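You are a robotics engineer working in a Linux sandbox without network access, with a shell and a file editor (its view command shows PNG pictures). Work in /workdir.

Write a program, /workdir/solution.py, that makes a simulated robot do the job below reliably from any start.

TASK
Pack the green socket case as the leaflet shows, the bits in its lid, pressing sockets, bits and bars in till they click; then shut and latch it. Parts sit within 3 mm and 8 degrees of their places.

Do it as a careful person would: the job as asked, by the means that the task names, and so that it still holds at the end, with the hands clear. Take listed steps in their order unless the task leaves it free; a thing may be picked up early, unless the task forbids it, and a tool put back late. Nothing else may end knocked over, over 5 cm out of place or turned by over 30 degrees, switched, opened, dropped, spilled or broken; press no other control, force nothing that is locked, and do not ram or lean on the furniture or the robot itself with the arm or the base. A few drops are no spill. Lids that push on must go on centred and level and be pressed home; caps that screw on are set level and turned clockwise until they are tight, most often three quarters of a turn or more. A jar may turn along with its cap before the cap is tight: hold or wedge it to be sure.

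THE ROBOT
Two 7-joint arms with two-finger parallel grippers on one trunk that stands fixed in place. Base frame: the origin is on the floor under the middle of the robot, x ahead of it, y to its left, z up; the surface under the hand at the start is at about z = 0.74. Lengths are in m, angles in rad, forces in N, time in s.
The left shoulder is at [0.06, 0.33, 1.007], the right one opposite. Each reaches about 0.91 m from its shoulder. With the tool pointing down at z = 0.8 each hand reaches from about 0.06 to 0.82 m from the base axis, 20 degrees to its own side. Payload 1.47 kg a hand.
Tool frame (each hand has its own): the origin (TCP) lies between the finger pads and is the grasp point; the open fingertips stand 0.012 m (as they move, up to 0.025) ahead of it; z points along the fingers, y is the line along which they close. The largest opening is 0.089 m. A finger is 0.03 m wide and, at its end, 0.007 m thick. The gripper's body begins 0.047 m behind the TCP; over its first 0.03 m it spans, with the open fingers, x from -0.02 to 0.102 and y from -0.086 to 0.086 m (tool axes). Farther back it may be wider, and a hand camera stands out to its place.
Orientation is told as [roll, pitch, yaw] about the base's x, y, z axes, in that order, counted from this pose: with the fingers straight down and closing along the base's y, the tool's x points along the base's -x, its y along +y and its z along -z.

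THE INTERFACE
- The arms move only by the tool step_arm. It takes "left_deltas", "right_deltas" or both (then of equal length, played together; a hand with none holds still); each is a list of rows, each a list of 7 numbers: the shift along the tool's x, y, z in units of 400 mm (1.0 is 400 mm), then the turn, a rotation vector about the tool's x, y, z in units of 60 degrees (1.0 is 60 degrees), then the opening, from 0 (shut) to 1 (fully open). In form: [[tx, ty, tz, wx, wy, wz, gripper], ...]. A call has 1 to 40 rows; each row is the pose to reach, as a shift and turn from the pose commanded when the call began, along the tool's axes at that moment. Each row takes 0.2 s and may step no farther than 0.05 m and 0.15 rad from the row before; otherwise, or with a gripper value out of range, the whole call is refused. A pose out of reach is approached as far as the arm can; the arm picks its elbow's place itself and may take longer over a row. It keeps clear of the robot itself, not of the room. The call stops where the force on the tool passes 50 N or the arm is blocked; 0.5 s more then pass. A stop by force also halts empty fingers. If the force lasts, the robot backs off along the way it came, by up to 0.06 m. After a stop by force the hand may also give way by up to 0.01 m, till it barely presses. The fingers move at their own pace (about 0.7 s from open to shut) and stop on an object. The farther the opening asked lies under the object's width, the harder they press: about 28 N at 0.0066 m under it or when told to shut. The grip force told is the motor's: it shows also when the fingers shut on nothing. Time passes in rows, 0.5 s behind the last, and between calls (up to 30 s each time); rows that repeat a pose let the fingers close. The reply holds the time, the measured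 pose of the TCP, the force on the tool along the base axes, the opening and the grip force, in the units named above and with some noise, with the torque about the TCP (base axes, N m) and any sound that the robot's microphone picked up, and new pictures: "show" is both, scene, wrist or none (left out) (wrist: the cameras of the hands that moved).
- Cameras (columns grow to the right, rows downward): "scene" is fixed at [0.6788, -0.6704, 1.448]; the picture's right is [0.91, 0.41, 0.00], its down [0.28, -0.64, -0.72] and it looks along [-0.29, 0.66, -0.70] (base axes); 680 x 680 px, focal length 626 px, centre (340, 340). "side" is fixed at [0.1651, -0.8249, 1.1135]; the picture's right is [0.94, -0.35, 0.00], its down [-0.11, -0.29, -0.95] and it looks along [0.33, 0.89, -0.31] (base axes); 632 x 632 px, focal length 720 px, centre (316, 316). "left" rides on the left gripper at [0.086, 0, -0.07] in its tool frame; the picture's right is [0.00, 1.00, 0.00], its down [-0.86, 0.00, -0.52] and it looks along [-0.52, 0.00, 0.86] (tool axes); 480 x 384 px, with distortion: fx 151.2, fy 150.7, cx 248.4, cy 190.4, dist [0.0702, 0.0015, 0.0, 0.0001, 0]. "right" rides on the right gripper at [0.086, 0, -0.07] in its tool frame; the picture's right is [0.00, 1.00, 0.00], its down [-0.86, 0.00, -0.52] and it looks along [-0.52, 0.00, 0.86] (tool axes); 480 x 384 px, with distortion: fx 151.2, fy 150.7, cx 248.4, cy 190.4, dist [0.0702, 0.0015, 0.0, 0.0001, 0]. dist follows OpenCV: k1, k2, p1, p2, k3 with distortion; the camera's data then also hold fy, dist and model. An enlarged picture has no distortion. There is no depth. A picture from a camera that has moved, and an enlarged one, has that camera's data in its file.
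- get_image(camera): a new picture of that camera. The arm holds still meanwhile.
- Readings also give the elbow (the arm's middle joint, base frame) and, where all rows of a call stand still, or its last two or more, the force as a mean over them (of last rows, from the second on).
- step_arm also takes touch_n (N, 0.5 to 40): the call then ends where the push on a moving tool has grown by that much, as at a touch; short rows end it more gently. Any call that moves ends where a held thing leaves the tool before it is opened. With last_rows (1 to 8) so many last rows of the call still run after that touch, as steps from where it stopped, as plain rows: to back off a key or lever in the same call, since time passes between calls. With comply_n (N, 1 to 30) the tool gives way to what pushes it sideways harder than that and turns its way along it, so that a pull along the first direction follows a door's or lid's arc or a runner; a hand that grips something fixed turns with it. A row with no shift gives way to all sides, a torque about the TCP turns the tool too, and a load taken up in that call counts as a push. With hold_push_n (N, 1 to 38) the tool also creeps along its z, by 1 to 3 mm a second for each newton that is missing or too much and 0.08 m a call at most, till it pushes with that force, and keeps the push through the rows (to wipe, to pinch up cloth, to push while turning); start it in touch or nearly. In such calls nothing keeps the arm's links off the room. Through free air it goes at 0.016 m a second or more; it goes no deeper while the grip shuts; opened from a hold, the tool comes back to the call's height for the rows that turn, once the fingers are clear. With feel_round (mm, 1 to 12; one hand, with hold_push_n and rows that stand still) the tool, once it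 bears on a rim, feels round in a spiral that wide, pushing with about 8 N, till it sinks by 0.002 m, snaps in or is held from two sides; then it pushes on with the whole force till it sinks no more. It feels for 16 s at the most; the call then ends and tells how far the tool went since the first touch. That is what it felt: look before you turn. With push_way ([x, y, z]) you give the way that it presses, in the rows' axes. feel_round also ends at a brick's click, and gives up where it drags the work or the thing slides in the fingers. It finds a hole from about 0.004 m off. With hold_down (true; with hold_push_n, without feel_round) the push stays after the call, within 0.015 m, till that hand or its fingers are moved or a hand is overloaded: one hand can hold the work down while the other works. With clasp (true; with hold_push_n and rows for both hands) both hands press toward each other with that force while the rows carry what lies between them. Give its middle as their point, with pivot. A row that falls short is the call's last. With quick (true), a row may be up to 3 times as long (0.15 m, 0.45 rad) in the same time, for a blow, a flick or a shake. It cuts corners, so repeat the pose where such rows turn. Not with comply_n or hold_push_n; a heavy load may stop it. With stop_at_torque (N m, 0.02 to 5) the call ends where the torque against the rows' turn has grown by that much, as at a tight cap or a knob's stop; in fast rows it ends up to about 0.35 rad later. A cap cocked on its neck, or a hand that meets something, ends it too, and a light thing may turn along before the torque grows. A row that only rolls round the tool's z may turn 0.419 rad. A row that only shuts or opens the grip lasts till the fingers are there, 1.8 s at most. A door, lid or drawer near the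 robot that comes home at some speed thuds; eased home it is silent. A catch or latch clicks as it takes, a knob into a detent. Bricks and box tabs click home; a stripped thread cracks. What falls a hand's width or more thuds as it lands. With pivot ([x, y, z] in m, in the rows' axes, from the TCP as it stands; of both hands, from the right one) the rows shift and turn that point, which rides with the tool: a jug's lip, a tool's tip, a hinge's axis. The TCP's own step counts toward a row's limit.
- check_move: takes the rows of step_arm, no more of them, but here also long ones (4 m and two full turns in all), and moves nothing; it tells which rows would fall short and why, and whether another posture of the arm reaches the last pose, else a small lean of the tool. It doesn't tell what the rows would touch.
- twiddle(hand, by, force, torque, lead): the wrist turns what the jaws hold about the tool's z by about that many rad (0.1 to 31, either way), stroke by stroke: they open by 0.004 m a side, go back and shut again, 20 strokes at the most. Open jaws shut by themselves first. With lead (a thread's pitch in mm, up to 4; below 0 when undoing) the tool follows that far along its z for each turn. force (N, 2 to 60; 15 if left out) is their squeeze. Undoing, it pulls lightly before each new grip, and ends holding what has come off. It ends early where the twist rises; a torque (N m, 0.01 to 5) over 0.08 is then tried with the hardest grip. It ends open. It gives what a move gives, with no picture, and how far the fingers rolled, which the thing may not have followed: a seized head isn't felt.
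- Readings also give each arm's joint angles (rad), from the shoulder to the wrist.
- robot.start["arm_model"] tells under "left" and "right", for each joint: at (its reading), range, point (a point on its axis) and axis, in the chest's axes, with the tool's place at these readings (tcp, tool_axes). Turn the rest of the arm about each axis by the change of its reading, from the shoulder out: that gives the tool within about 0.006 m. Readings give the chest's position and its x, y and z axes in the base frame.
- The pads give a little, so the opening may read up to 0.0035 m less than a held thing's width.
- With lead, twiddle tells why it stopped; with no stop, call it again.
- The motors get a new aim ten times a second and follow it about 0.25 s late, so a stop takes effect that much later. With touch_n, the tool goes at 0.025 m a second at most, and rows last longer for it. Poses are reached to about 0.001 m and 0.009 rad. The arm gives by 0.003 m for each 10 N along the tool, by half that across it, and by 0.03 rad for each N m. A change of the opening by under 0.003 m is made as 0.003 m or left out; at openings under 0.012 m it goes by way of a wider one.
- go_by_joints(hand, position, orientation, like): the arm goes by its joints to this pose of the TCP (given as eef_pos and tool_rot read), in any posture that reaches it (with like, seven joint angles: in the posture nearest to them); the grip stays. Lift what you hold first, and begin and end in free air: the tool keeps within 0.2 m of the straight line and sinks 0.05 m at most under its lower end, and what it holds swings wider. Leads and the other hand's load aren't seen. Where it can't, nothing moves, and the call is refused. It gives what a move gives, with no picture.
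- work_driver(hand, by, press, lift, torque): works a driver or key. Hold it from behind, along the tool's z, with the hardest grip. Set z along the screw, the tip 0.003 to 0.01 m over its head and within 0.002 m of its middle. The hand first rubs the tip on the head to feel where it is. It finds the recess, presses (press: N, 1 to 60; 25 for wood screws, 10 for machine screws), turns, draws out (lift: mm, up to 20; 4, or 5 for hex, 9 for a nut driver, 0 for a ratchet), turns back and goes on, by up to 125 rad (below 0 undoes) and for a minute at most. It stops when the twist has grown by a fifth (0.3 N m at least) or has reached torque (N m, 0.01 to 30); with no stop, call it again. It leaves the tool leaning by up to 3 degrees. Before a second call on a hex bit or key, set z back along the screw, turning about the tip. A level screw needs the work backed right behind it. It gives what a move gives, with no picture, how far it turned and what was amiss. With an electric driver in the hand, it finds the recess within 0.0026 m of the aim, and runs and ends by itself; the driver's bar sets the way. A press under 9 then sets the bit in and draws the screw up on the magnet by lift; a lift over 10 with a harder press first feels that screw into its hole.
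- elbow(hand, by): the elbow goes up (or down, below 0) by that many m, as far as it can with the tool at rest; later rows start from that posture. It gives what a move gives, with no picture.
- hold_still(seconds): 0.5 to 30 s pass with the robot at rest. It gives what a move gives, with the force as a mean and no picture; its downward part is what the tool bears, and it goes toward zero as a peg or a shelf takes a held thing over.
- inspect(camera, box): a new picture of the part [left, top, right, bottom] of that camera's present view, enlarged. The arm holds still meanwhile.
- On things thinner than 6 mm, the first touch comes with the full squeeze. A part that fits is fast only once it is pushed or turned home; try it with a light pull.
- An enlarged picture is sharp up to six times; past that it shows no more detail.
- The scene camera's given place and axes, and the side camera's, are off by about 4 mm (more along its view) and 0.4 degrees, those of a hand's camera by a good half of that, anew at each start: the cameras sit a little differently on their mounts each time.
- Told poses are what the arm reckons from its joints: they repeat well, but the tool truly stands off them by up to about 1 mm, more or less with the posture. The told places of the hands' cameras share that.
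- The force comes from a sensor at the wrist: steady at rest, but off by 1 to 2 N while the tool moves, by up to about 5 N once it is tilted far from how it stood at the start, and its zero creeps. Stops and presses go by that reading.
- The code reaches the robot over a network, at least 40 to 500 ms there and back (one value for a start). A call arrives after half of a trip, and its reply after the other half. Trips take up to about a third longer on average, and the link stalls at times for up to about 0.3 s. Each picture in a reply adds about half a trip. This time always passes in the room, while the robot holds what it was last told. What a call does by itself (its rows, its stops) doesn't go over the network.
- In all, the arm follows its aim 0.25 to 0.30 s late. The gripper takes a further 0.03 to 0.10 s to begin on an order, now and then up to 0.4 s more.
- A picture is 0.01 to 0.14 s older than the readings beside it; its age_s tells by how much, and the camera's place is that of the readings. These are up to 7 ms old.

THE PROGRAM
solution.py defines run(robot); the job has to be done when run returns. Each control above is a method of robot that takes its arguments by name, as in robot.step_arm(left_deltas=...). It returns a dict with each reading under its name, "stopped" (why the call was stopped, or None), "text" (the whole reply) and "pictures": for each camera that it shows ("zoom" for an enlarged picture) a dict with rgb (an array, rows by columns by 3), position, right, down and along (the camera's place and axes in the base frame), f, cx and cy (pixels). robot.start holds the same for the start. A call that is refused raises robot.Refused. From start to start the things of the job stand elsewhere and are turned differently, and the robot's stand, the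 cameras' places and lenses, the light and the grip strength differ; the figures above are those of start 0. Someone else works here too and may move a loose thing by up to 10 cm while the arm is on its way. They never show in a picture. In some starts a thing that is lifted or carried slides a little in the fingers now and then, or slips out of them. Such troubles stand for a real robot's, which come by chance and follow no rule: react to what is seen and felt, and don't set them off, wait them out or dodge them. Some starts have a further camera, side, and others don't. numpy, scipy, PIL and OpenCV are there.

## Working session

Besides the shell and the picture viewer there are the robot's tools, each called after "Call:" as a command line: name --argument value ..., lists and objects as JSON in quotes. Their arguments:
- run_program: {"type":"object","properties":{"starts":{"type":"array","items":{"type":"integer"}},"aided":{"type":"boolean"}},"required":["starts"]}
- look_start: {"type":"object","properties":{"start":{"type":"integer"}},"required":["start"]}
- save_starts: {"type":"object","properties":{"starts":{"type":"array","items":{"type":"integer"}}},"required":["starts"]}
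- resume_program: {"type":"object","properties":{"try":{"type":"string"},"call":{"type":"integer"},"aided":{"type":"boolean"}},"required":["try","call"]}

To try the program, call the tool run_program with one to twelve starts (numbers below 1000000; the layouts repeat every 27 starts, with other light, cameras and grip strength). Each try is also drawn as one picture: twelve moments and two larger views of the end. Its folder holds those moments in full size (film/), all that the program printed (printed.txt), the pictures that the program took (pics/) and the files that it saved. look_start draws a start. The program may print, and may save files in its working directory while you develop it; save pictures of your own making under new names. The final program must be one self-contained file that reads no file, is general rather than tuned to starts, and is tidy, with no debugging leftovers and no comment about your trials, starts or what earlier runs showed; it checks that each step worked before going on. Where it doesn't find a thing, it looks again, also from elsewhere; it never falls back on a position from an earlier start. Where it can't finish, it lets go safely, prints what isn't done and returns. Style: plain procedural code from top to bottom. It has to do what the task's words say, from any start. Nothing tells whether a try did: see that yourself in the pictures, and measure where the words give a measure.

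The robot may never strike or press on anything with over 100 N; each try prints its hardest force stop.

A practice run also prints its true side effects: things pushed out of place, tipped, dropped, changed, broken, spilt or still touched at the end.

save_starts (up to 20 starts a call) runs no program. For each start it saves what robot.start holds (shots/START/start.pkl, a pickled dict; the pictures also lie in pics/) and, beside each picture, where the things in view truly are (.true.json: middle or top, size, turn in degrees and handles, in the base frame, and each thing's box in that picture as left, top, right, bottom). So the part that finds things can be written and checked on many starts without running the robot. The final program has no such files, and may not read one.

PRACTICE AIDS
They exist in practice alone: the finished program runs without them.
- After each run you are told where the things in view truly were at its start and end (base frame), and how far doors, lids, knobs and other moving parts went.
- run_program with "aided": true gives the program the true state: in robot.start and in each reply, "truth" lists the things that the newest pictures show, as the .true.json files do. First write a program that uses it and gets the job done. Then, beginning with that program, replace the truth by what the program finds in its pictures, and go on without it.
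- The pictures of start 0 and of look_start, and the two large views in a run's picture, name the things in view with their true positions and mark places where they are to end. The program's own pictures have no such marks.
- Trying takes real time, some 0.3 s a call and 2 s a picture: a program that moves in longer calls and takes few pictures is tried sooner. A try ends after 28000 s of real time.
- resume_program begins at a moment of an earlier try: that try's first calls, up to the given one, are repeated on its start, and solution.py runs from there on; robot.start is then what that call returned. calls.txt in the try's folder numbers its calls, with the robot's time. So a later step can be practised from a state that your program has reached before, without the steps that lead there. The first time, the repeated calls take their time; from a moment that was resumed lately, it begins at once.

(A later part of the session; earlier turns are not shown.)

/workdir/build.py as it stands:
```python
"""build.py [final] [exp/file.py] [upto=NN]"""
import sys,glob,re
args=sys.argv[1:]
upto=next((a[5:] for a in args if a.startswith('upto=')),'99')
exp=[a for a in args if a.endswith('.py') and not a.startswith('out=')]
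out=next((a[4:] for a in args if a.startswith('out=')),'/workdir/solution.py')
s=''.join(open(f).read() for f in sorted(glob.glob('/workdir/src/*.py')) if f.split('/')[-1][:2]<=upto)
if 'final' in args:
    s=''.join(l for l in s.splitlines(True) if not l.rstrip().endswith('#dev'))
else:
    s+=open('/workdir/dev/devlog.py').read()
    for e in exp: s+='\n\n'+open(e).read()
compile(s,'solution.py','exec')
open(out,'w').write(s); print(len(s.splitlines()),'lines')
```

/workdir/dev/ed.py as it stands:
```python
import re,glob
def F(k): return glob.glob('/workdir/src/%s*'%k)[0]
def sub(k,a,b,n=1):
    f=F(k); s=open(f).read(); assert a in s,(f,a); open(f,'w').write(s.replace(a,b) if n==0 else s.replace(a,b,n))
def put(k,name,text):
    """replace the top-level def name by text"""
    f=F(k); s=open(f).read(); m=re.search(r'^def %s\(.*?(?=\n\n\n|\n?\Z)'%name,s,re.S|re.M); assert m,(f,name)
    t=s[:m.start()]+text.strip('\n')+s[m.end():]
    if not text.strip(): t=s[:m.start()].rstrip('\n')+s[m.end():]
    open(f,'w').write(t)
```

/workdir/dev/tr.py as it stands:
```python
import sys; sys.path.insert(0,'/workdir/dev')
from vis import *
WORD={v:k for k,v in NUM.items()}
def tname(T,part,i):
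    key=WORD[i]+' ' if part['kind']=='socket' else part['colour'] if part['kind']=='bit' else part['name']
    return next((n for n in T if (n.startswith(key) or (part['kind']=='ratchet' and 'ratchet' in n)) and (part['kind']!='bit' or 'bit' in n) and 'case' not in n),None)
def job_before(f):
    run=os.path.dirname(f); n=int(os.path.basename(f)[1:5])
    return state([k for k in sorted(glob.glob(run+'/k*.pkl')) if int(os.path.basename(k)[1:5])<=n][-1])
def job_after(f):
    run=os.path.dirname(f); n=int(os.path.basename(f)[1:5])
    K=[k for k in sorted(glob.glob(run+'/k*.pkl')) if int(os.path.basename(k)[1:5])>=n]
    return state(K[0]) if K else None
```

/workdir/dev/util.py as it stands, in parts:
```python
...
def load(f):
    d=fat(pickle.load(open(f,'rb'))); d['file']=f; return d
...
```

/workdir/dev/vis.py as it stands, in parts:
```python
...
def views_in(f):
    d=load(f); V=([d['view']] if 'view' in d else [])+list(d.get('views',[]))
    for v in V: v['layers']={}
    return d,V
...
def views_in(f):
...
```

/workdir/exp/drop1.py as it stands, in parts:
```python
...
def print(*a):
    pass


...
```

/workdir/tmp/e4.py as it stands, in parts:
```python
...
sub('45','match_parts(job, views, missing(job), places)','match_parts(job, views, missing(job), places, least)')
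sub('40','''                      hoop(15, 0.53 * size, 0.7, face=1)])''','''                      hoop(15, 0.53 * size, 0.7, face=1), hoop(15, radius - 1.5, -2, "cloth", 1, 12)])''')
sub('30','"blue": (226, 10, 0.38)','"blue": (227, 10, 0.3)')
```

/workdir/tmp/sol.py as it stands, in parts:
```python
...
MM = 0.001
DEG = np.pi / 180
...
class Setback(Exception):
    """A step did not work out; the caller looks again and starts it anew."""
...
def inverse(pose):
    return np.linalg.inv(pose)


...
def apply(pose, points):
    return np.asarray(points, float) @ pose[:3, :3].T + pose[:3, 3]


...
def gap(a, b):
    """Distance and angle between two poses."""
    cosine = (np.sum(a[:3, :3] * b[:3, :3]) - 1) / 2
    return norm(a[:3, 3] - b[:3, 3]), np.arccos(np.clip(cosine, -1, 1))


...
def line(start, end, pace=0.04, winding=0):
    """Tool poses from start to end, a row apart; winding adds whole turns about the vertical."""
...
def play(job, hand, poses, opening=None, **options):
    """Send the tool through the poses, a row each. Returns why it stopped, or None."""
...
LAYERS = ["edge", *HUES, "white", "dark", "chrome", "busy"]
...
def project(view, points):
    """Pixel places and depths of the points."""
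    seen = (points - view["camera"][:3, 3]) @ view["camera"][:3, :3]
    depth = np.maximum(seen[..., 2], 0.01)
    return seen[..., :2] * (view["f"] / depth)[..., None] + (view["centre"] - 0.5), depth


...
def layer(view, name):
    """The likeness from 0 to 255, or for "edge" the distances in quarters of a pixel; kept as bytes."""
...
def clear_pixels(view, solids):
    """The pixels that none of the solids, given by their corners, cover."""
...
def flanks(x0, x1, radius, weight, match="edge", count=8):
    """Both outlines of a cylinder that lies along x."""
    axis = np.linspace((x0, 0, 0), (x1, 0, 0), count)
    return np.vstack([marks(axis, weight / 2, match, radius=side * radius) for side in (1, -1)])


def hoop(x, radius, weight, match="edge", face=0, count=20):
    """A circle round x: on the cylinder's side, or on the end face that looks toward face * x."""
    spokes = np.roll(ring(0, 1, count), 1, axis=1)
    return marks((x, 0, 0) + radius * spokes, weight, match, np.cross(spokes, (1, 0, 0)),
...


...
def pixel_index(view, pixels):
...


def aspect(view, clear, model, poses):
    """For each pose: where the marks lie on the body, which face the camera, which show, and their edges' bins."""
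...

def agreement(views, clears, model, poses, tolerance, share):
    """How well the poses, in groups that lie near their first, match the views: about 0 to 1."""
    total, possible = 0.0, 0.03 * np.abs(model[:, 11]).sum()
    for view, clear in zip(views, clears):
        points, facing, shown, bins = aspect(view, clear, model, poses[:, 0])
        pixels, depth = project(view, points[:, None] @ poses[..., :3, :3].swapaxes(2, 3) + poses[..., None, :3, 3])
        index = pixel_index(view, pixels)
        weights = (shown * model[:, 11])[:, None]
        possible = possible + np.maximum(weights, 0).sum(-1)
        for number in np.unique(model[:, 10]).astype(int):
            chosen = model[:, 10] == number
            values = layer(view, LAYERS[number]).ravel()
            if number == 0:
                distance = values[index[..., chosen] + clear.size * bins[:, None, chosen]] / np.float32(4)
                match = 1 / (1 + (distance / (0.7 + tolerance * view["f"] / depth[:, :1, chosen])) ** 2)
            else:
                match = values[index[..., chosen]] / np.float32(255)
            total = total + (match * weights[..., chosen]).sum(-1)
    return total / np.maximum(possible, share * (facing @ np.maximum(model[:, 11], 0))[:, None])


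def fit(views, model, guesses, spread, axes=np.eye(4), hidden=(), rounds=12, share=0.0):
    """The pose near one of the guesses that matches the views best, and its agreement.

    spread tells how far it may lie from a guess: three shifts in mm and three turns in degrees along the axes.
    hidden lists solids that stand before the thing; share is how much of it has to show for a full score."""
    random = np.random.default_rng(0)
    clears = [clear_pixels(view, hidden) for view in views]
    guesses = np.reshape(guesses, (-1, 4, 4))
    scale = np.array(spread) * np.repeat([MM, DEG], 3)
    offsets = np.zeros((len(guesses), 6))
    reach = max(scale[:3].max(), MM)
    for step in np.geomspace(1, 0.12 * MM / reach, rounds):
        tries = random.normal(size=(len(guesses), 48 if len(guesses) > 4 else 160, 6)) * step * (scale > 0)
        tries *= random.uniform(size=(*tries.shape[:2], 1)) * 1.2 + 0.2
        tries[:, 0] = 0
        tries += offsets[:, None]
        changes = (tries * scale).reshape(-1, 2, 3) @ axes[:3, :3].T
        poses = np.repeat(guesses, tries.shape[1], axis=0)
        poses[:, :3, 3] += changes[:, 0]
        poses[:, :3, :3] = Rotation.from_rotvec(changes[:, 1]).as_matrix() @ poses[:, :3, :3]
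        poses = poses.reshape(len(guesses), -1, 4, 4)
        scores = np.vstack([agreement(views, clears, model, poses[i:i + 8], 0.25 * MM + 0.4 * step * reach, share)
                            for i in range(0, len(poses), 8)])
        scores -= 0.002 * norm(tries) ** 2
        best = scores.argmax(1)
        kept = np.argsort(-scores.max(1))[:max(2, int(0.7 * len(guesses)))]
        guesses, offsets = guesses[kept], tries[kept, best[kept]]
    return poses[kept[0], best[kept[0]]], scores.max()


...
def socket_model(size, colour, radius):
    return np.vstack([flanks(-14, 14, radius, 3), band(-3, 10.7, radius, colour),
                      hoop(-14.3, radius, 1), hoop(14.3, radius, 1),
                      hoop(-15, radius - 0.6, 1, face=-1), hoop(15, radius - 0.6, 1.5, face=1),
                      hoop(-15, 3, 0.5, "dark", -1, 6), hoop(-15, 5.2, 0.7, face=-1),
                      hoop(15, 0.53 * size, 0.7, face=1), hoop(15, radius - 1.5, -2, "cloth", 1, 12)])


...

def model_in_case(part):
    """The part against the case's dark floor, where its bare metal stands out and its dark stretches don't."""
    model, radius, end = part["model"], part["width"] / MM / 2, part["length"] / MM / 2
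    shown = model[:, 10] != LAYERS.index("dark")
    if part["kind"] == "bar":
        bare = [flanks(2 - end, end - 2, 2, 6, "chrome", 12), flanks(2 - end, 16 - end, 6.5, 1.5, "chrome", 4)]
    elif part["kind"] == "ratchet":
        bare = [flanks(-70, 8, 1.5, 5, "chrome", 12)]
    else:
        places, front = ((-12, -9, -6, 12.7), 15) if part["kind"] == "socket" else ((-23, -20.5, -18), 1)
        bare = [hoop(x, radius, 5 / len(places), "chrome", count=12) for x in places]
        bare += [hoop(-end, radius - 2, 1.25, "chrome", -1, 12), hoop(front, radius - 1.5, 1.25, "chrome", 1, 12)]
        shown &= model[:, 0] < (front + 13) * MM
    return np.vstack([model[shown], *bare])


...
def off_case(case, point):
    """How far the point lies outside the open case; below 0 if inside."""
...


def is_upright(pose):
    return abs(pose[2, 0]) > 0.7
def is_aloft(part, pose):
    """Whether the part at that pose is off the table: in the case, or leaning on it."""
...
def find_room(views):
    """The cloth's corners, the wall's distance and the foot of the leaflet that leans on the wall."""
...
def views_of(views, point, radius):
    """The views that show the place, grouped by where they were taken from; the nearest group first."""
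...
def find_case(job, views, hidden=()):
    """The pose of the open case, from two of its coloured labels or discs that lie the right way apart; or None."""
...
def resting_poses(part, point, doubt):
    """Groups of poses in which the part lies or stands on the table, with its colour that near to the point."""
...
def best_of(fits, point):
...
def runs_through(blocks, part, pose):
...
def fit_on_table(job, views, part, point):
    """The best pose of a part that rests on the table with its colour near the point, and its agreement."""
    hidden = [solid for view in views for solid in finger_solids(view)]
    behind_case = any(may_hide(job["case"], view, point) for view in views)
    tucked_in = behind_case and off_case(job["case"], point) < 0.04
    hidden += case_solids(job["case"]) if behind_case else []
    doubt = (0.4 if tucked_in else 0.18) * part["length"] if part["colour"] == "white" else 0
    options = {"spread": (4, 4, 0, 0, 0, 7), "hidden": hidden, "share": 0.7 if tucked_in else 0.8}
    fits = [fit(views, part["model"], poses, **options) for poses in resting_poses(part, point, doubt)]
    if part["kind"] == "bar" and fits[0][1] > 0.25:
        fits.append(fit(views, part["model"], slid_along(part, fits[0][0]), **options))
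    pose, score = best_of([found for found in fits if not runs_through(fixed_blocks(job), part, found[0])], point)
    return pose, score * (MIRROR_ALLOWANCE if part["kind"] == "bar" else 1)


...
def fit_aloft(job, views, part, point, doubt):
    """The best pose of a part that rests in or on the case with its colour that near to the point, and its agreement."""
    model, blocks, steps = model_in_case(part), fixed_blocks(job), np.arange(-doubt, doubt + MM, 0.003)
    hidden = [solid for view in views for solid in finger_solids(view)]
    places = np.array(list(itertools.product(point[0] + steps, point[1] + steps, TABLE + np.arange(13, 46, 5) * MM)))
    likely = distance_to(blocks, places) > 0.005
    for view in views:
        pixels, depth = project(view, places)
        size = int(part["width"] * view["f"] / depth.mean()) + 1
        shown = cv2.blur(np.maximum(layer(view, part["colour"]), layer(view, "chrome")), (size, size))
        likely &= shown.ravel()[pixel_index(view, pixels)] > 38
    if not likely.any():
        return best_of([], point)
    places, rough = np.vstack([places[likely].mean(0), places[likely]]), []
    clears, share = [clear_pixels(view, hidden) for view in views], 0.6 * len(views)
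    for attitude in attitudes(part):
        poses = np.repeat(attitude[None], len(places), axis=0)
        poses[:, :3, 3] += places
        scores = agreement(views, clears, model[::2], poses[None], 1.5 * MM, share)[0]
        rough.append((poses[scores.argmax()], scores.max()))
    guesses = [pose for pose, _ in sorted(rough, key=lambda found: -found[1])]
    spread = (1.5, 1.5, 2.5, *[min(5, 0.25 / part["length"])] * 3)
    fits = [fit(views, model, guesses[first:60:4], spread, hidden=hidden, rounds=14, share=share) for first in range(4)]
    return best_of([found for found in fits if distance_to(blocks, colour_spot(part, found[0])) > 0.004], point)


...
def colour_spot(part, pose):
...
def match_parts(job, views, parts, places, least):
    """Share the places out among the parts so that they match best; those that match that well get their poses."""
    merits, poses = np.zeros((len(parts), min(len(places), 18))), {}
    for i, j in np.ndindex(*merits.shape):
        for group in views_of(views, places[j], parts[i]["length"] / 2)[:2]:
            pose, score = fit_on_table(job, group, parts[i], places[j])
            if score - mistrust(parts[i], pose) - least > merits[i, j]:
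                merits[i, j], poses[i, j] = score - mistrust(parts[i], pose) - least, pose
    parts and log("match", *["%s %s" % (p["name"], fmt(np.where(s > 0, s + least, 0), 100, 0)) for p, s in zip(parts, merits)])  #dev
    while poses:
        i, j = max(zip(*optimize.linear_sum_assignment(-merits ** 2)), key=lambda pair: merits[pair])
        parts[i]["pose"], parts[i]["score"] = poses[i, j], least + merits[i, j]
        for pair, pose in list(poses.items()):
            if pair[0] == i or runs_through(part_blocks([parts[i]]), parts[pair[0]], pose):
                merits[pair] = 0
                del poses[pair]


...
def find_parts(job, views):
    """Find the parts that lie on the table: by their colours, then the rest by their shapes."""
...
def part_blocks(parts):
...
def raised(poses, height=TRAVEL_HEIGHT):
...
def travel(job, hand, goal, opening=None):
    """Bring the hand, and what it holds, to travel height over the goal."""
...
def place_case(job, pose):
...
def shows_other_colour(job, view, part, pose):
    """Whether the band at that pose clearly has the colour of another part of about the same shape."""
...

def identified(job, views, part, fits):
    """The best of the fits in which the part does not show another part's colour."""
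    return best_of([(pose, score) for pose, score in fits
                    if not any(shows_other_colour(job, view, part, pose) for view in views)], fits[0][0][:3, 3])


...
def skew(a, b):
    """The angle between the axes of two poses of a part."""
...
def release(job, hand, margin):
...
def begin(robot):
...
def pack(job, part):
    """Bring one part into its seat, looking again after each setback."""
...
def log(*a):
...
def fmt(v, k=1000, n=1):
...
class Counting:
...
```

View /workdir/tmp/s1.png

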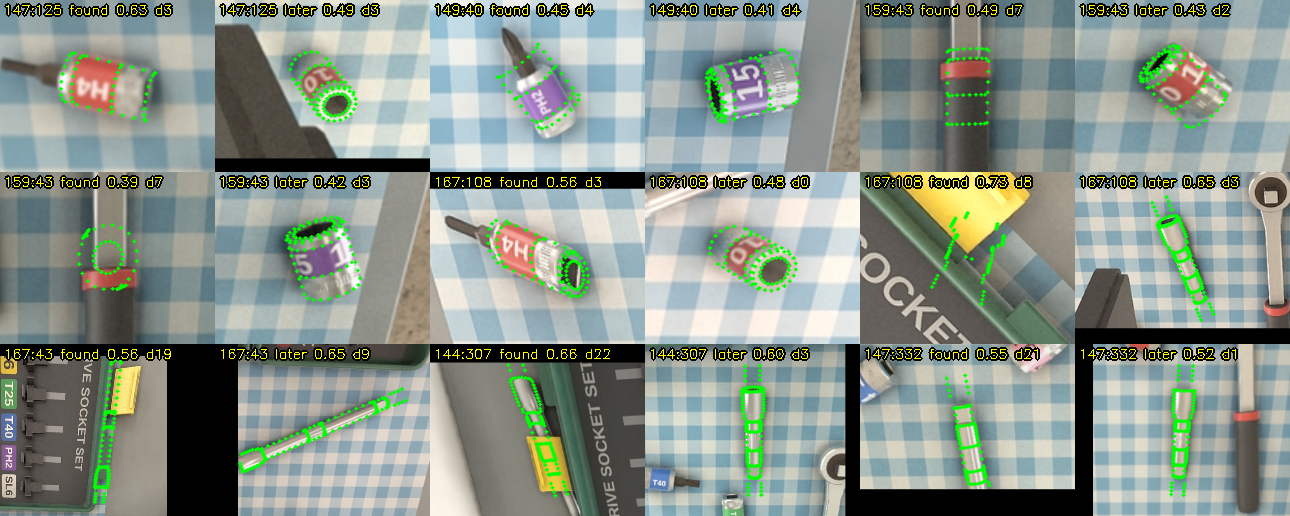

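```bash
cd /workdir && cat dev/vis.py && cat > dev/brk.py <<'E'
"""brk.py RUN:call:name ... : score breakdown at the later sighted pose in the survey, and the match log"""
import sys,time; sys.path.insert(0,'/workdir/dev')
from tr import *
def breakdown(views,model,pose,hidden=()):
    out={}
    for v in views:
        clear=clear_pixels(v,hidden); pts,fac,shown,bins=aspect(v,clear,model,pose[None]); px,dep=project(v,apply(pose,pts[0])); idx=pixel_index(v,px)
        for i in np.nonzero(shown[0])[0]:
            L=LAYERS[int(model[i,10])]; val=layer(v,L).ravel()
            m=1/(1+(val[idx[i]+clear.size*bins[0,i]]/4/(0.7+0.3e-3*v['f']/dep[i]))**2) if L=='edge' else val[idx[i]]/255
            k=('+' if model[i,11]>0 else '-')+L; a=out.setdefault(k,[0,0]); a[0]+=m*abs(model[i,11]); a[1]+=abs(model[i,11])
    return ' '.join('%s %.2f(%.1f)'%(k,a/b,b) for k,(a,b) in out.items())
if __name__=='__main__':
  L=[]; sol.log=lambda *a: L.append(' '.join(map(str,a)))
  for a in sys.argv[1:]:
    run,c,name=a.split(':'); f=sorted(glob.glob(f'/workdir/runs/*{run}/d{int(c):04d}_survey.pkl'))[-1]; L.clear()
    d,V=views_in(f); job=job_before(f)
    if 'room' not in job: job['room']=find_room(V[:24])
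    for p in job['parts']: p.setdefault('last at',None); p['not at']=[]
    place_case(job,find_case(job,V[:24])); p=next(p for p in job['parts'] if name in p['name'])
    s=next(e['pose'] for e in (pickle.load(open(g,'rb')) for g in sorted(glob.glob(os.path.dirname(f)+'/d*_sight.pkl')) if g>f) if e['name']==p['name'] and e['score']>.52)
    for g in views_of(V,s[:3,3],p['length']/2)[:2]:
        pose,sc=fit_on_table(job,g,p,colour_spot(p,s)); print(a,len(g),'%.2f'%sc,'off %.1f %.0f'%(gap(pose,s)[0]*1e3,skew(pose,s)/DEG),'cast',np.round(g[0]['cast'],2),breakdown(g,p['model'],pose))
    if os.environ.get('M'):
        find_parts(job,V); print(*[l[:300] for l in L if name in l],sep='\n')
E
M=1 timeout 560 python3 dev/brk.py 147:125:"10 mm" 149:40:"15 mm" 159:43:"10 mm" 159:43:"15 mm" 167:108:"10 mm" 171:46:"12 mm"
```

```text
import sys,subprocess; sys.path.insert(0,'/workdir/dev')
from util import *
subprocess.run([sys.executable,'/workdir/build.py','out=/workdir/tmp/sol.py'],stdout=subprocess.DEVNULL,check=True)
from sol import *
import sol
np.set_printoptions(precision=2,suppress=True,linewidth=200)
NUM=dict(ten=0,eleven=1,twelve=2,thirteen=3,fourteen=4,fifteen=5,seventeen=6,nineteen=7)
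def survey_data(s,run='014'):
    d=loads(f'/workdir/runs/{run}_start{s}/*survey.pkl')[0]
    for k in ('views','fingers','close'):
        for v in d[k]: v['layers']={}
    st=start(s); job={'left':{},'right':{}}; note_readings(job,st); d['cal']={}
    for h in HANDS:
        M0=inverse(job[h]['pose'])@camera_pose(st['pictures'][h]); V=[v for k in ('views','fingers','close') for v in d[k] if v['hand']==h]
        for v in V: v['tool']=v['camera']@inverse(M0)
        E=[-(inverse(v['tool'])@fit([v],finger_model(v['width']),[v['tool']]*4,(2.5,2.5,2.5,0,0,0),v['tool'])[0])[:3,3] for v in d['fingers'] if v['hand']==h and v['width']>.05]
        e=np.mean(E,0); d['cal'][h]=(M0,e)
        for v in V: v['camera']=shift(*v['tool'][:3,:3]@e)@v['camera']
    return d
def true_pose(t):
    n=t['name']
    if 'case' in n: return shift(*t['centre'][:2],.74)@turn(z=(t['yaw']+90)*DEG)@shift(.0015,-.0005)
    if 'bit' in n: return shift(*t['centre'])@turn(z=(t['yaw']-90)*DEG)
    if 'milli' in n and t['tilt']<45: return shift(*t['centre'])@turn(y=-np.pi/2)
    return shift(*t['centre'])@turn(z=t['yaw']*DEG)
def true_model(n):
    if 'case' in n: return case_model()
    if 'bit' in n: return bit_model(n.split()[0])
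    if 'ratchet' in n: return ratchet_model()
    if 'bar' in n: return bar_model(150 if 'long' in n else 75)
    a,c,w=SOCKETS[NUM[n.split()[0]]]; return socket_model(a,c,w/2)
def overlay(v,items,size=480,pad=15,lines=False,text='',hidden=(),crop=True):
    """items: (model, pose)"""
    P=[];M=[]
    for m,T in items:
        p,_,sh,b=aspect(v,clear_pixels(v,hidden),m,T[None]); P.append(project(v,apply(T,p[0]))[0][sh[0]]); M.append(m[sh[0]])
    P=np.vstack(P+[np.zeros((0,2))]); M=np.vstack(M+[np.zeros((0,12))])
    if len(P) and crop: c=(P.min(0)+P.max(0))/2; h=max(np.ptp(P[:,0])/2,np.ptp(P[:,1])/2*1.25)+pad
    else: c=np.array([240,192]); h=240
    k=size/2/h; A=np.array([[k,0,size/2-k*c[0]],[0,k,size*.4-k*c[1]]])
    im=(255*(v['rgb']/255.)**.75).astype(np.uint8)
    if lines: im[layer(v,'lines')]=(255,0,255)
    o=cv2.warpAffine(im,A,(size,int(size*.8)),flags=cv2.INTER_LINEAR)
    for p,m in zip(P@A[:,:2].T+A[:,2],M):
        if m[10]==0: cv2.circle(o,tuple(np.int32(p*16)),20,(0,255,0),-1,cv2.LINE_AA,4)
    cv2.putText(o,text,(3,14),0,.45,(0,0,0),3); cv2.putText(o,text,(3,14),0,.45,(255,255,0),1); return o

def old_view(f,cal):
    v=asview(load(f)); M0,e=cal[v['hand']]; v['tool']=v['camera']@inverse(M0); v['camera']=shift(*v['tool'][:3,:3]@e)@v['camera']; v['layers']={}; v['file']=f.split('/')[-1][:-4]; return v

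def state(f):
    import pickle
    job=pickle.load(open(f,'rb')); M={p['name']:p['model'] for p in leaflet_parts()}
    for p in job['parts']: p['model']=M[p['name']]
    return job
def views_in(f):
    d=load(f); V=([d['view']] if 'view' in d else [])+list(d.get('views',[]))
    for v in V: v['layers']={}
    return d,V
def true_case(s):
    T=truth(s); return true_pose(T['green socket case'] if isinstance(T,dict) else [x for x in T if 'case' in x['name']][0])

import os
_casts={}
def casts(run):
    if run not in _casts:
        f=[run+'/pics/000_%s.png'%h for h in HANDS]
        _casts[run]=[colour_cast({'rgb':np.ascontiguousarray(cv2.imread(x)[...,::-1])}) if os.path.exists(x) else np.float32([1.04,1,.91]) for x in f]
    return _casts[run]
_views_in=views_in
def views_in(f):
    d,V=_views_in(f); run=os.path.dirname(f)
    if V and 'cast' not in V[0]:
        j=pickle.load(open(sorted(glob.glob(run+'/k*.pkl'))[0],'rb'))
        for v in V:
            M=inverse(v['tool'])@v['camera']
            v['cast']=casts(run)[int(np.argmin([gap(M,j[h]['mount'])[1] for h in HANDS]))]
            if len(V)>=24 and V.index(v) if False else False: pass
        if len(V)>=24:
            for i,v in enumerate(V[:24]): v['cast']=casts(run)[i//12]
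    return d,V
147:125:10 mm 1 0.49 off 2.2 0 cast [1.07 1.   0.87] +edge 0.64(7.3) +red 0.11(1.5) -red 0.00(3.0) -cloth 0.10(2.0)
147:125:10 mm 2 0.49 off 2.4 0 cast [1.07 1.   0.87] +edge 0.67(8.9) +red 0.16(2.4) -red 0.00(4.2) -cloth 0.09(2.0)
match 10 mm socket (62 0) ratchet (0 78) red bit (74 0)
match 10 mm socket (0 62 0 0 0 0 0 56 0) 19 mm socket (0 0 0 0 0 0 0 0 0) long bar (0 0 0 70 0 0 0 0 0) short bar (0 0 0 55 58 0 53 0 0) ratchet (77 0 0 0 0 0 0 0 0) red bit (0 74 0 0 0 0 0 54 0) white bit (0 69 0 0 0 57 0 56 53)
match 10 mm socket (0 62 0 0 0 0 51) 19 mm socket (0 0 49 0 0 0 0)
149:40:15 mm 1 0.41 off 1.4 5 cast [0.98 1.   0.98] +edge 0.58(7.9) +purple 0.55(1.9) -purple 0.00(3.2) -cloth 0.62(2.0)
match 15 mm socket (0 46) purple bit (0 80)
match 15 mm socket (0 0 0 0 0 0 0 0) 19 mm socket (0 0 0 0 70 0 0 0) long bar (0 67 0 0 0 0 0 0) short bar (0 57 0 72 0 0 0 0) purple bit (80 0 53 0 0 0 0 0) white bit (73 52 67 0 0 0 0 0)
match 15 mm socket (0 0 0 0 0)
match 15 mm socket (45 0 40 0 0 0 0)
159:43:10 mm 2 0.43 off 4.6 9 cast [1.02 1.   0.92] +edge 0.58(15.8) +red 0.56(3.8) -red 0.02(6.5) -cloth 0.58(4.0)
match 10 mm socket (49 0 49) ratchet (0 0 73) red bit (72 0 46)
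match 10 mm socket (0 0 0 0 0 0 0 0 0 0 0) 15 mm socket (0 0 0 0 0 0 0 0 0 0 0) 19 mm socket (0 0 0 0 0 77 0 67 0 0 0) long bar (53 0 0 60 0 0 0 0 0 0 0) short bar (0 0 0 0 59 0 0 56 0 0 0) ratchet (74 0 0 0 0 0 0 0 0 0 0) red bit (0 72 0 0 0 0 0 57 0 0 0) purple bit (0 55 64 0 0 0 0 57 0 0 0) white
match 10 mm socket (49 49 0 0 0 0 0) 15 mm socket (0 0 0 0 0 0 0)
159:43:15 mm 1 0.42 off 2.1 1 cast [1.02 1.   0.92] +edge 0.61(7.6) +purple 0.45(1.9) -purple 0.00(3.2) -cloth 0.58(2.0)
match 15 mm socket (0 0) purple bit (65 0)
match 10 mm socket (0 0 0 0 0 0 0 0 0 0 0) 15 mm socket (0 0 0 0 0 0 0 0 0 0 0) 19 mm socket (0 0 0 0 0 77 0 67 0 0 0) long bar (53 0 0 60 0 0 0 0 0 0 0) short bar (0 0 0 0 59 0 0 56 0 0 0) ratchet (74 0 0 0 0 0 0 0 0 0 0) red bit (0 72 0 0 0 0 0 57 0 0 0) purple bit (0 55 64 0 0 0 0 57 0 0 0) white
match 10 mm socket (49 49 0 0 0 0 0) 15 mm socket (0 0 0 0 0 0 0)
match 15 mm socket (44 0 39 0 42 0 0 0 0)
167:108:10 mm 1 0.48 off 1.3 0 cast [1.12 1.   0.9 ] +edge 0.59(7.5) +red 0.20(1.5) -red 0.00(3.0) -cloth 0.00(2.0)
match 10 mm socket (56 51) ratchet (0 76) red bit (67 60)
match 10 mm socket (0 55 0 0 0 0 0 0 0 0 0 0 0 0) 19 mm socket (53 0 0 70 52 0 0 0 61 53 0 0 0 0) long bar (53 0 0 0 0 0 0 53 0 57 71 0 69 0) short bar (55 0 0 0 72 62 0 65 0 0 56 0 0 0) ratchet (76 0 0 0 0 0 0 0 0 0 0 0 0 0) red bit (0 67 0 0 0 0 55 0 0 0 0 0 0 0) white bit (0 63 0 0 0 0 71 0 58 0 
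match 10 mm socket (51 55 48 0 48 0 0 0 0 48 0)
171:46:12 mm 1 0.45 off 7.8 175 cast [1.05 1.   0.88] +edge 0.48(7.4) +yellow 0.63(1.9) -yellow 0.00(3.2) +dark 0.00(0.5)
171:46:12 mm 2 0.43 off 9.8 179 cast [1.05 1.   0.88] +edge 0.42(12.2) +yellow 0.73(3.2) -yellow 0.00(4.6) +dark 0.00(1.0)
match 12 mm socket (0 50) yellow bit (0 67)
match 12 mm socket (0 0 0 0 0 0 0 0 0) 19 mm socket (0 0 52 0 0 0 70 55 0) long bar (0 0 80 0 0 0 0 80 0) short bar (0 0 71 0 0 0 0 0 0) yellow bit (63 0 0 0 0 0 0 0 0) white bit (62 0 0 0 0 67 0 57 0)
match 12 mm socket (50 0 0 0 0) short bar (0 0 52 46 0)
```

```bash
cd /workdir && cat > tmp/e5.py <<'E'
import sys; sys.path.insert(0,'/workdir/dev')
from ed import *
put('35','agreement','''def agreement(views, clears, model, poses, tolerance, share):
    """How well the poses, in groups that lie near their first, match the views: about 0 to 1."""
    aspects = [aspect(view, clear, model, poses[:, 0]) for view, clear in zip(views, clears)]
    facing, times_shown = np.sum([each[1:3] for each in aspects], axis=0)
    total, wanted = 0.0, np.maximum(model[:, 11], 0)
    for view, clear, (points, _, shown, bins) in zip(views, clears, aspects):
        pixels, depth = project(view, points[:, None] @ poses[..., :3, :3].swapaxes(2, 3) + poses[..., None, :3, 3])
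        index = pixel_index(view, pixels)
        weights = (shown * model[:, 11] / np.maximum(times_shown, 1))[:, None]
        for number in np.unique(model[:, 10]).astype(int):
            chosen = model[:, 10] == number
            values = layer(view, LAYERS[number]).ravel()
            if number == 0:
                distance = values[index[..., chosen] + clear.size * bins[:, None, chosen]] / np.float32(4)
                match = 1 / (1 + (distance / (0.7 + tolerance * view["f"] / depth[:, :1, chosen])) ** 2)
            else:
                match = values[index[..., chosen]] / np.float32(255)
            total = total + (match * weights[..., chosen]).sum(-1)
    possible = (times_shown > 0) @ wanted + 0.03 * np.abs(model[:, 11]).sum() / len(views)
    return total / np.maximum(possible, share * (facing > 0) @ wanted)[:, None]
''')
sub('45','''    clears, share = [clear_pixels(view, hidden) for view in views], 0.6 * len(views)
''','''    clears = [clear_pixels(view, hidden) for view in views]
''')
sub('45','1.5 * MM, share)[0]','1.5 * MM, 0.6)[0]')
sub('45','rounds=14, share=share)','rounds=14, share=0.6)')
sub('45','''    while poses:
        i, j = max(zip(*optimize.linear_sum_assignment(-merits ** 2)), key=lambda pair: merits[pair])
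        parts[i]["pose"], parts[i]["score"] = poses[i, j], least + merits[i, j]
        for pair, pose in list(poses.items()):
            if pair[0] == i or runs_through(part_blocks([parts[i]]), parts[pair[0]], pose):
                merits[pair] = 0
                del poses[pair]
''','''    while merits.any():
        for (i, j), pose in poses.items():
            if parts[i]["pose"] is not None or runs_through(part_blocks(job["parts"]), parts[i], pose):
                merits[i, j] = 0
        i, j = max(zip(*optimize.linear_sum_assignment(-merits ** 2)), key=lambda pair: merits[pair])
        if merits[i, j] > 0:
            parts[i]["pose"], parts[i]["score"] = poses[i, j], least + merits[i, j]
''')
sub('40',''',
                      hoop(15, 0.53 * size, 0.7, face=1), hoop(15, radius - 1.5, -2, "cloth", 1, 12)])''',''',
                      hoop(15, 0.53 * size, 0.7, face=1)])''')
sub('40','''def model_in_case(part):''','''def model_on_table(part, pose):
    """The part on the table, where a standing socket hides the cloth and a lying one has no bit's dark shank."""
    if part["kind"] != "socket":
        return part["model"]
    if is_upright(pose):
        return np.vstack([part["model"], hoop(15, part["width"] / MM / 2 - 1.5, -2, "cloth", 1, 12)])
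    return np.vstack([part["model"], *[flanks(20 * end, 34 * end, 1, -2, "dark", 4) for end in (1, -1)]])


def model_in_case(part):''')
sub('45','''    fits = [fit(views, part["model"], poses, **options) for poses in resting_poses(part, point, doubt)]''','''    fits = [fit(views, model_on_table(part, poses[0]), poses, **options) for poses in resting_poses(part, point, doubt)]''')
E
python3 tmp/e5.py; cat > dev/rival.py <<'E'
"""rival.py k n GLOB: at each good sighting, score of the true part and of look-alikes"""
import sys,time; sys.path.insert(0,'/workdir/dev')
from tr import *
sol.log=lambda *a: 0
if os.environ.get('X'): exec(os.environ['X'])
k,n=map(int,sys.argv[1:3]); R={}
for f in sorted(sum((glob.glob('/workdir/runs/'+g+'/d*_sight.pkl') for g in sys.argv[3:]),[]))[k::n]:
    d,V=views_in(f)
    if d['score']<.5: continue
    job=job_before(f); P={p['name']:p for p in job['parts']}; p=P[d['name']]
    if 'case' not in d or is_aloft(p,d['pose']): continue
    place_case(job,d['case']); V=V[:1]
    up='^' if is_upright(d['pose']) else ''
    for q in job['parts']:
        if q['colour']==p['colour'] and q['kind']!='ratchet' or q is p:
            s=fit_on_table(job,V,q,colour_spot(p,d['pose']))[1]
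            nm=lambda x: x['name'] if x['colour']=='white' else x['kind']
            R.setdefault((nm(p)+up,nm(q)),[]).append(s)
for key in sorted(R): print(key,len(R[key]),np.percentile(R[key],[0,5,50,95,100]))
E
(timeout 570 python3 dev/rival.py 0 2 '030*' > tmp/a0.txt 2>&1 &) ; X='sol.model_on_table=lambda p,pose:p["model"]' timeout 570 python3 dev/rival.py 0 2 '030*' > tmp/a1.txt 2>&1; sleep 5; cat tmp/a0.txt; echo; grep -E "socket'\)" tmp/a1.txt
```

```text
('19 mm socket^', '19 mm socket') 6 [0.76 0.76 0.77 0.82 0.82]
('19 mm socket^', 'long bar') 6 [0.   0.02 0.12 0.21 0.22]
('19 mm socket^', 'short bar') 6 [0.25 0.25 0.27 0.29 0.29]
('19 mm socket^', 'white bit') 6 [0.41 0.41 0.43 0.5  0.51]
('bit', 'bit') 36 [0.64 0.67 0.73 0.79 0.8 ]
('bit', 'socket') 36 [0.28 0.3  0.38 0.44 0.44]
('long bar', '19 mm socket') 6 [0.3  0.3  0.32 0.44 0.47]
('long bar', 'long bar') 6 [0.62 0.62 0.66 0.69 0.7 ]
('long bar', 'short bar') 6 [0.42 0.42 0.45 0.51 0.52]
('long bar', 'white bit') 6 [0.34 0.36 0.43 0.49 0.51]
('ratchet', 'bit') 7 [0.42 0.43 0.46 0.51 0.53]
('ratchet', 'ratchet') 7 [0.7  0.71 0.75 0.81 0.81]
('ratchet', 'socket') 7 [0.29 0.29 0.39 0.45 0.46]
('short bar', '19 mm socket') 3 [0.29 0.29 0.31 0.32 0.32]
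('short bar', 'long bar') 3 [0.41 0.41 0.46 0.5  0.5 ]
('short bar', 'short bar') 3 [0.58 0.59 0.66 0.7  0.71]
('short bar', 'white bit') 3 [0.42 0.42 0.42 0.44 0.45]
('socket', 'bit') 42 [0.39 0.41 0.46 0.55 0.6 ]
('socket', 'socket') 53 [0.49 0.51 0.64 0.73 0.75]
('socket^', 'bit') 32 [0.36 0.39 0.46 0.54 0.59]
('socket^', 'socket') 37 [0.51 0.61 0.72 0.78 0.79]
('white bit', '19 mm socket') 5 [0.32 0.33 0.37 0.39 0.39]
('white bit', 'long bar') 5 [0.14 0.15 0.24 0.4  0.43]
('white bit', 'short bar') 5 [0.28 0.29 0.33 0.42 0.43]
('white bit', 'white bit') 5 [0.64 0.64 0.68 0.73 0.74]

('19 mm socket^', '19 mm socket') 6 [0.76 0.76 0.78 0.82 0.83]
('bit', 'socket') 36 [0.32 0.34 0.47 0.53 0.53]
('long bar', '19 mm socket') 6 [0.29 0.3  0.34 0.41 0.43]
('ratchet', 'socket') 7 [0.37 0.38 0.42 0.45 0.46]
('short bar', '19 mm socket') 3 [0.3  0.3  0.32 0.32 0.32]
('socket', 'socket') 53 [0.57 0.6  0.69 0.77 0.82]
('socket^', 'socket') 37 [0.51 0.62 0.73 0.79 0.8 ]
('white bit', '19 mm socket') 5 [0.35 0.35 0.38 0.41 0.41]
```

```bash
cd /workdir && cat > tmp/e6.py <<'E'
import sys; sys.path.insert(0,'/workdir/dev')
from ed import *
put('40','model_on_table','''def model_on_table(part, pose):
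    """The part on the table, where a standing socket is little more than a ring that hides the cloth."""
    if part["kind"] == "socket" and is_upright(pose):
        return np.vstack([part["model"], hoop(15, part["width"] / MM / 2 - 1.5, -2, "cloth", 1, 12)])
    return part["model"]
''')
put('55','identified','''def shows_other_shape(job, views, part, pose, score):
    """Whether another loose part of the same colour clearly matches better at that pose."""
    for rival in job["parts"] if 0.4 < score < 0.6 else ():
        if rival is not part and rival["colour"] == part["colour"] and not rival["seated"]:
            rival_pose, rival_score = fit_on_table(job, views, rival, colour_spot(part, pose))
            if rival_score > score + 0.1 and runs_through(part_blocks([{**part, "pose": pose}]), rival, rival_pose):
                return True
    return False


def identified(job, views, part, fits):
    """The best of the fits that does not turn out to be another part."""
    return best_of([(pose, score) for pose, score in fits
                    if not any(shows_other_colour(job, view, part, pose) for view in views)
                    and not shows_other_shape(job, views, part, pose, score)], fits[0][0][:3, 3])
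''')
E
python3 tmp/e6.py; sed -i 's/for f in sorted(glob.glob(run+.\/d\*_survey.pkl.))\[:6\]/for f in sorted(glob.glob(run+"\/d*_survey.pkl"))[:int(os.environ.get("N",6))]/' dev/allsurv.py; (N=3 timeout 1700 python3 dev/allsurv.py 0 2 '030*' '027*' '024*' > tmp/a0.txt 2>&1 &) ; N=3 timeout 1700 python3 dev/allsurv.py 1 2 '030*' '027*' '024*' > tmp/a1.txt 2>&1; sleep 60; cat tmp/a0.txt; echo; cat tmp/a1.txt
```

```text
Still running in the background as job /tmp/bash_jobs.1000/0ea7399c257d (pid 25172).
```

```bash
cd /workdir && cat src/80_closing.py
```

```text
# ---------------------------------------------------------------- shutting and latching the case

def on_flap(case, lid, fold, point):
    """A point of the latch flap, in mm from its pivot, with the lid swung and the flap folded up by these degrees."""
    pivot = case @ shift(0.078, 0, 0.027) @ turn(y=-lid * DEG) @ shift(0.158, 0, -0.0045)
    return apply(pivot @ turn(y=-fold * DEG), np.multiply(point, MM))


def lid_strokes(case, yaw, pitch, first_roll):
    """Tool poses that fold the flap up in two strokes, swing the lid over by it, and lower the lid on one finger."""
    def tool(point, roll, opening, depth, aside):
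        depth = (depth - 11 * np.sin(abs(pitch) * DEG)) / np.cos(pitch * DEG)
        stance = tool_pose((aside * MM, 0, 0), yaw * DEG, (0, pitch * DEG))
        return moved_to(case, point) @ turn(y=-roll * DEG) @ stance @ shift(z=depth * MM - tip_reach(opening * MM))

    folds = [(20, -5), (20, 0), *[(fold, 2) for fold in range(20, 51, 5)], (50, -6), (30, -1),
             *[(fold, 0) for fold in range(35, 76, 5)]]
    fold_up = [tool(on_flap(case, 0, fold, (27.5, 0, -5.5)), first_roll, 48, 13 - 0.4 * first_roll, -24 - press)
               for fold, press in folds]
    rolls = [(lid, np.interp(lid, (30, 140), (first_roll, 52))) for lid in range(0, 141, 4)]
    swing_over = [tool(on_flap(case, lid, min(78, 93 + roll - lid), (25, 0, 0)), roll, 10, 10, 0)
                  for lid, roll in rolls]
    lower = [tool(on_flap(case, lid, -3, (25, 0, 4.5)), 52, 22, 10, 11)
             for lid in [*range(140, 174, 2), *np.arange(174, 182, 0.5)]]
    return fold_up, swing_over, lower


def lid_stance(job, case):
    """The hand and the stance with which the lid is shut most easily, and the cost."""
    options = []
    for stance in itertools.product((90, -90), (0, 20, -20, 35, -35), (0, 6, 12)):
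        poses = np.array([pose for poses in lid_strokes(case, *stance) for pose in poses[::6]])
        room = clearance(room_blocks(job), poses, gripper_balls(0.048)).min()
        for hand in HANDS:
            cost = strain(room, reach(job, hand, poses).min(), 0.005) + abs(stance[1]) / 20 + stance[2] / 12
            options.append((cost, hand, stance))
    return min(options)


def lid_in_reach(job, case):
    return lid_stance(job, case)[0] < 5


def clips_in_reach(job, case):
    clips = [np.array([case @ tool_pose((0.158, y * MM, 0.036), yaw) for y in BIT_CLIPS]) for yaw in (0, np.pi)]
    return np.max([reach(job, hand, tools) for hand in HANDS for tools in clips], axis=0).min() > 0.15


def clear_way(job, distance):
    """Put aside the loose parts that lie where the case is to be drawn."""
    swept = [block(job["case"], (-80 - distance / MM, -140, 0), (-76, 140, 40))]
    for part in job["parts"] * 3:
        pose = part["pose"]
        if pose is None or is_aloft(part, pose):
            continue
        if distance_to(swept, part_balls(part, pose)[:, :3]).min() < part["width"] / 2:
            ways = [way for way in ways_to_put_down(job, part, pose, usable_grips(job, part, pose, 0), 0)
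                    if distance_to(swept, way["rest"][:3, 3]) > part["length"]]
            if ways and take(job, part, ways[0]):
                put_down(job, ways[0]["hand"], ways[0])


def draw_case(job, suits):
    """If the case does not stand so that it suits the next step, draw it nearer by the wall at its hinge."""
    farthest = min(job["case"][0, 3] - job["room"]["cloth"][0][0] - 0.06, 0.13)
    distance = next((step for step in np.arange(0, farthest, 0.011) if suits(job, job["case"] @ shift(-step))), 0)
    if distance > 0:
        clear_way(job, distance)
        hand, behind_wall = hand_by(job, job["case"]), tool_pose((0.107, 0, 0.017 + tip_reach(0.08)), 0)
        log("--- draw", distance)  #dev
        for _ in range(2):
            travel(job, hand, job["case"] @ behind_wall, 0.08)
            track_case(job, hand, (0.107, 0, 0), 0.1)
        tool = job["case"] @ behind_wall
        settle(job, hand, shift(z=0.025) @ tool)
        if feel(job, hand, tool, 5):
            raise Setback("the fingers met something in the lid")
        feel(job, hand, tool @ shift(distance + 0.005), 25)
        ease_off(job, hand)
        glide(job, hand, job[hand]["aim"] @ shift(-0.003))
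        place_case(job, shift(*(job[hand]["pose"] - tool)[:2, 3]) @ job["case"])
        rise(job, hand)
        track_case(job, hand, (0.107, 0, 0), 0.1)


def make_room(job, part):
    """Draw the case nearer if its lid is in the way or the part's clip is out of reach; free a part that is hemmed in."""
    def leaves_room(job, case):
        return any(grip["cost"] < 4 for grip in usable_grips({**job, "case": case}, part, part["pose"], 0.002))

    if apply(inverse(job["case"]), part["pose"][:3, 3])[0] > 0.225 and not is_aloft(part, part["pose"]):
        draw_case(job, leaves_room)
    if part["kind"] == "bit":
        draw_case(job, clips_in_reach)
    if not usable_grips(job, part, part["pose"], 0.7 * MM):
        drag_free(job, part)


def sight_shut_case(job, hand):
    """Measure the shut case from above."""
    park(job, other(hand))
    yaw = heading(job["case"][:, 0]) + side_of(hand) * 90 * DEG
    fly(job, hand, camera_over(job[hand], job["case"][:3, 3], 0.19, yaw), 0.06)
    views = [photograph(job, hand, ring(apply(job["case"], (0, y, 0.054)), 0.11)) for y in (0.07, -0.07)]
    dump(job, "shut", views=views, case=job["case"], truth=job["robot"].truth)  #dev
    case = find_shut_case(views)
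    if case is None:
        raise Setback("the shut case is not in view")
    job["case"], job["shut"] = case, True


def shut_lid(job):
    """Swing the lid over by its latch flap and ease it down."""
    cost, hand, stance = lid_stance(job, job["case"])
    if np.isinf(cost):
        raise Setback("the latch flap is out of reach")
    arm = job[hand]
    log("--- lid", hand, stance)  #dev
    park(job, other(hand))
    for _ in range(2):
        travel(job, hand, lid_strokes(job["case"], *stance)[0][0], 0.048)
        track_case(job, hand, (0.18, 0, 0), 0.1)
    fold_up, swing_over, lower = lid_strokes(job["case"], *stance)
    settle(job, hand, shift(z=0.03) @ fold_up[0])
    if feel(job, hand, fold_up[0], 5):
        raise Setback("the fingers met something beside the latch flap")
    follow(job, hand, fold_up)
    glide(job, hand, swing_over[0], pace=0.01)
    for poses in ([arm["aim"]], swing_over[:6], swing_over[6:18], swing_over[18:]):
        follow(job, hand, poses, 0)
        if not 0.002 < arm["width"] < 0.02:
            raise Setback("the latch flap is not between the fingers")
    play(job, hand, [arm["aim"]], 0.014)
    glide(job, hand, lower[0], 0.022, 0.002)
    play(job, hand, lower, touch_n=12)
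    glide(job, hand, arm["aim"] @ shift(z=-0.03), pace=0.005)
    glide(job, hand, raised(arm["aim"], TABLE + 0.13), pace=0.02)
    sight_shut_case(job, hand)


def latch_strokes(case, roll):
    """Tool poses that fold the flap down, the pose from which it is pressed, and the one that backs the case."""
    def shut_fingers(tip, pitch):
        return moved_to(case, tip) @ turn(x=roll * DEG) @ turn(y=pitch * DEG) @ DOWN @ shift(z=-tip_reach(0))

    fold_down = [shut_fingers(on_flap(case, 180, fold, (19.5, 0, -5)), -8) @ shift(0.012, 0, 0.004)
                 for fold in range(-25, 86, 5)]
    before = shut_fingers(apply(case, (-0.108, 0, 0.002 + 0.006 * np.sin(abs(roll) * DEG))), 0)
    behind = case @ tool_pose((0.091, 0, 0.01 + tip_reach(0.06)), np.pi)
    return fold_down, before, behind


def latch_stance(job):
    """The hand that presses the latch, and how far it rolls to its own side to keep clear of the other arm."""
    options = []
    for hand, lean in itertools.product(HANDS, (0, 15, 30)):
        fold_down, before, behind = latch_strokes(job["case"], -lean * side_of(hand))
        tools = {hand: np.array([raised(fold_down[0], TABLE + 0.13), before]), other(hand): behind[None]}
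        slacks = [reach(job, each, poses).min() for each, poses in tools.items()]
        spines = [arm_line(job[each], poses) for each, poses in tools.items()]
        apart = norm(spines[0][:, None] - spines[1]).min()
        options.append((min(*slacks, 6 * (apart - 0.12), 0.3) - lean / 1000, hand, -lean * side_of(hand)))
    log("latch options", options)  #dev
    return max(options)[1:]


def step_both(job, goals):
    """Move both hands at once. Returns why they stopped, or None."""
    reply = job["robot"].step_arm(**{hand + "_deltas": [row_to(job[hand], goals[hand])] * 2 for hand in HANDS})
    note_readings(job, reply)
    listen(job, reply)
    for hand in HANDS:
        job[hand]["aim"] = job[hand]["pose"] if reply["stopped"] else goals[hand]
        log_move(job, hand, reply, 2, {})  #dev
    return reply["stopped"]


def latch(job):
    """Fold the flap down and press it onto its catch, with the other hand behind the case."""
    front, roll = latch_stance(job)
    back = other(front)
    fold_down, before, behind = latch_strokes(job["case"], roll)
    inward = {front: job["case"][:3, 0], back: -job["case"][:3, 0]}
    log("--- latch", front)  #dev
    park(job, front)
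    clear_of_case = shift(*-0.016 * inward[back]) @ behind
    travel(job, back, raised(clear_of_case, TABLE + 0.12), 0.06)
    if feel(job, back, clear_of_case, 5) or not feel(job, back, shift(*0.005 * inward[back]) @ behind, 2.5):
        raise Setback("the back of the case is not where it was seen")
    log("back at", fmt(apply(inverse(job["case"]), job[back]["pose"][:3, 3])))  #dev
    travel(job, front, raised(fold_down[0], TABLE + 0.12), 0)
    job["clicked"] = False
    if feel(job, front, fold_down[0], 5):
        raise Setback("the fingers met something over the latch flap")
    play(job, front, fold_down, touch_n=15)
    glide(job, front, shift(*-0.008 * inward[front]) @ job[front]["aim"], pace=0.005)
    feel(job, front, shift(*-0.004 * inward[front]) @ before, 5)
    for _ in range(24):
        if job["clicked"] or norm(job[front]["force"]) > 42:
            break
        steps = {hand: 0.002 if hand == front or norm(job[front]["force"]) > 5 else 0 for hand in HANDS}
        goals = {hand: push_step(job[hand], inward[hand], steps[hand], 0.15 * MM * job[hand]["force"])
                 for hand in HANDS}
        if step_both(job, goals):
            break
    job["latched"] = job["clicked"]
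    step_both(job, {hand: moved_to(job[hand]["aim"], job[hand]["pose"][:3, 3] - 0.01 * inward[hand]) for hand in HANDS})
    for hand in (back, front):
        glide(job, hand, raised(job[hand]["aim"], TABLE + 0.13), pace=0.015)
    park(job, front)
    log("===== latch clicked", job["latched"])  #dev
    if not job["latched"]:
        raise Setback("the latch has not clicked")
```

```bash
cd /workdir && cat > exp/drop1.py <<'E'


real_seat_part = seat_part
DROP = np.random.default_rng(int(time.time() * 1000) % 100000)


def seat_part(job, hand, goal):
    arm = job[hand]
    part = arm["part"]
    if part.get("dropped"):
        return real_seat_part(job, hand, goal)
    part["dropped"] = True
    start, spot = arm["aim"], goal
    if DROP.random() < 0.7:
        ways = [pose for pose in line(start, raised(goal), 0.005) if off_case(job["case"], pose[:3, 3]) < 0.03]
        spot = ways[DROP.integers(len(ways))]
    travel(job, hand, spot)
    log("DROP", part["name"], fmt(apply(inverse(job["case"]), arm["pose"][:3, 3])))
    release(job, hand, 0.003)
    play(job, hand, [arm["aim"]] * 5)
    part["last at"] = arm["pose"][:3, 3]
    raise Setback("dropped")


def print(*a):
    pass


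def run(robot):
    job = begin(Counting(robot))
    parts = job["parts"]
    for part in [parts[DROP.integers(8)], *parts[8:11], parts[-1]]:
        pack(job, part)
        log("RESULT", part["name"], part["seated"])
E
for i in $(seq 1 56); do [ -f /tmp/bash_jobs.1000/0ea7399c257d/rc ] && break; sleep 10; done; cat tmp/a0.txt; echo; cat tmp/a1.txt; grep -h -B0 "slipped" runs/030*/printed.txt runs/027*/printed.txt runs/024*/printed.txt | sort | uniq -c
```

```text
144/d0307 41s ['short bar 247 0.66']
150/d0040 26s ['short bar 30 0.67']
158/d0044 42s ['purple bit 13 0.75']
158/d0220 48s ['purple bit 14 0.72']
158/d0354 53s ['purple bit 14 0.78']
10 mm socket [0.49 0.58 0.63]
15 mm socket [0.49 0.57 0.64]
19 mm socket [0.5  0.6  0.69]
long bar [0.52 0.62 0.69]

149/d0082 31s ['short bar 30 0.62']
154/d0574 64s ['13 mm socket 82 0.53', '19 mm socket 189 0.46']
161/d0046 30s ['11 mm socket 14 0.65']
217/d0157 34s ['19 mm socket 346 0.48']
219/d0046 34s ['12 mm socket 49 0.83']
225/d0046 53s ['long bar 398 0.44', 'short bar 244 0.70']
10 mm socket [0.48 0.49 0.62]
15 mm socket [0.49 0.52 0.67]
19 mm socket [0.5 0.6 0.7]
short bar [0.5  0.56 0.62]
     18 --
      1 Setback in freeing the right hand: it has slipped out of the fingers
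      2 Setback with the 10 mm socket: it has slipped out of the fingers
      3 Setback with the 12 mm socket: it has slipped out of the fingers
      1 Setback with the 13 mm socket: it has slipped out of the fingers
      7 Setback with the 14 mm socket: it has slipped out of the fingers
      5 Setback with the 17 mm socket: it has slipped out of the fingers
      2 Setback with the blue bit: it has slipped out of the fingers
      1 Setback with the green bit: it has slipped out of the fingers
      2 Setback with the long bar: it has slipped out of the fingers
      1 Setback with the red bit: it has slipped out of the fingers
      2 Setback with the short bar: it has slipped out of the fingers
      1 Setback with the yellow bit: it has slipped out of the fingers
```

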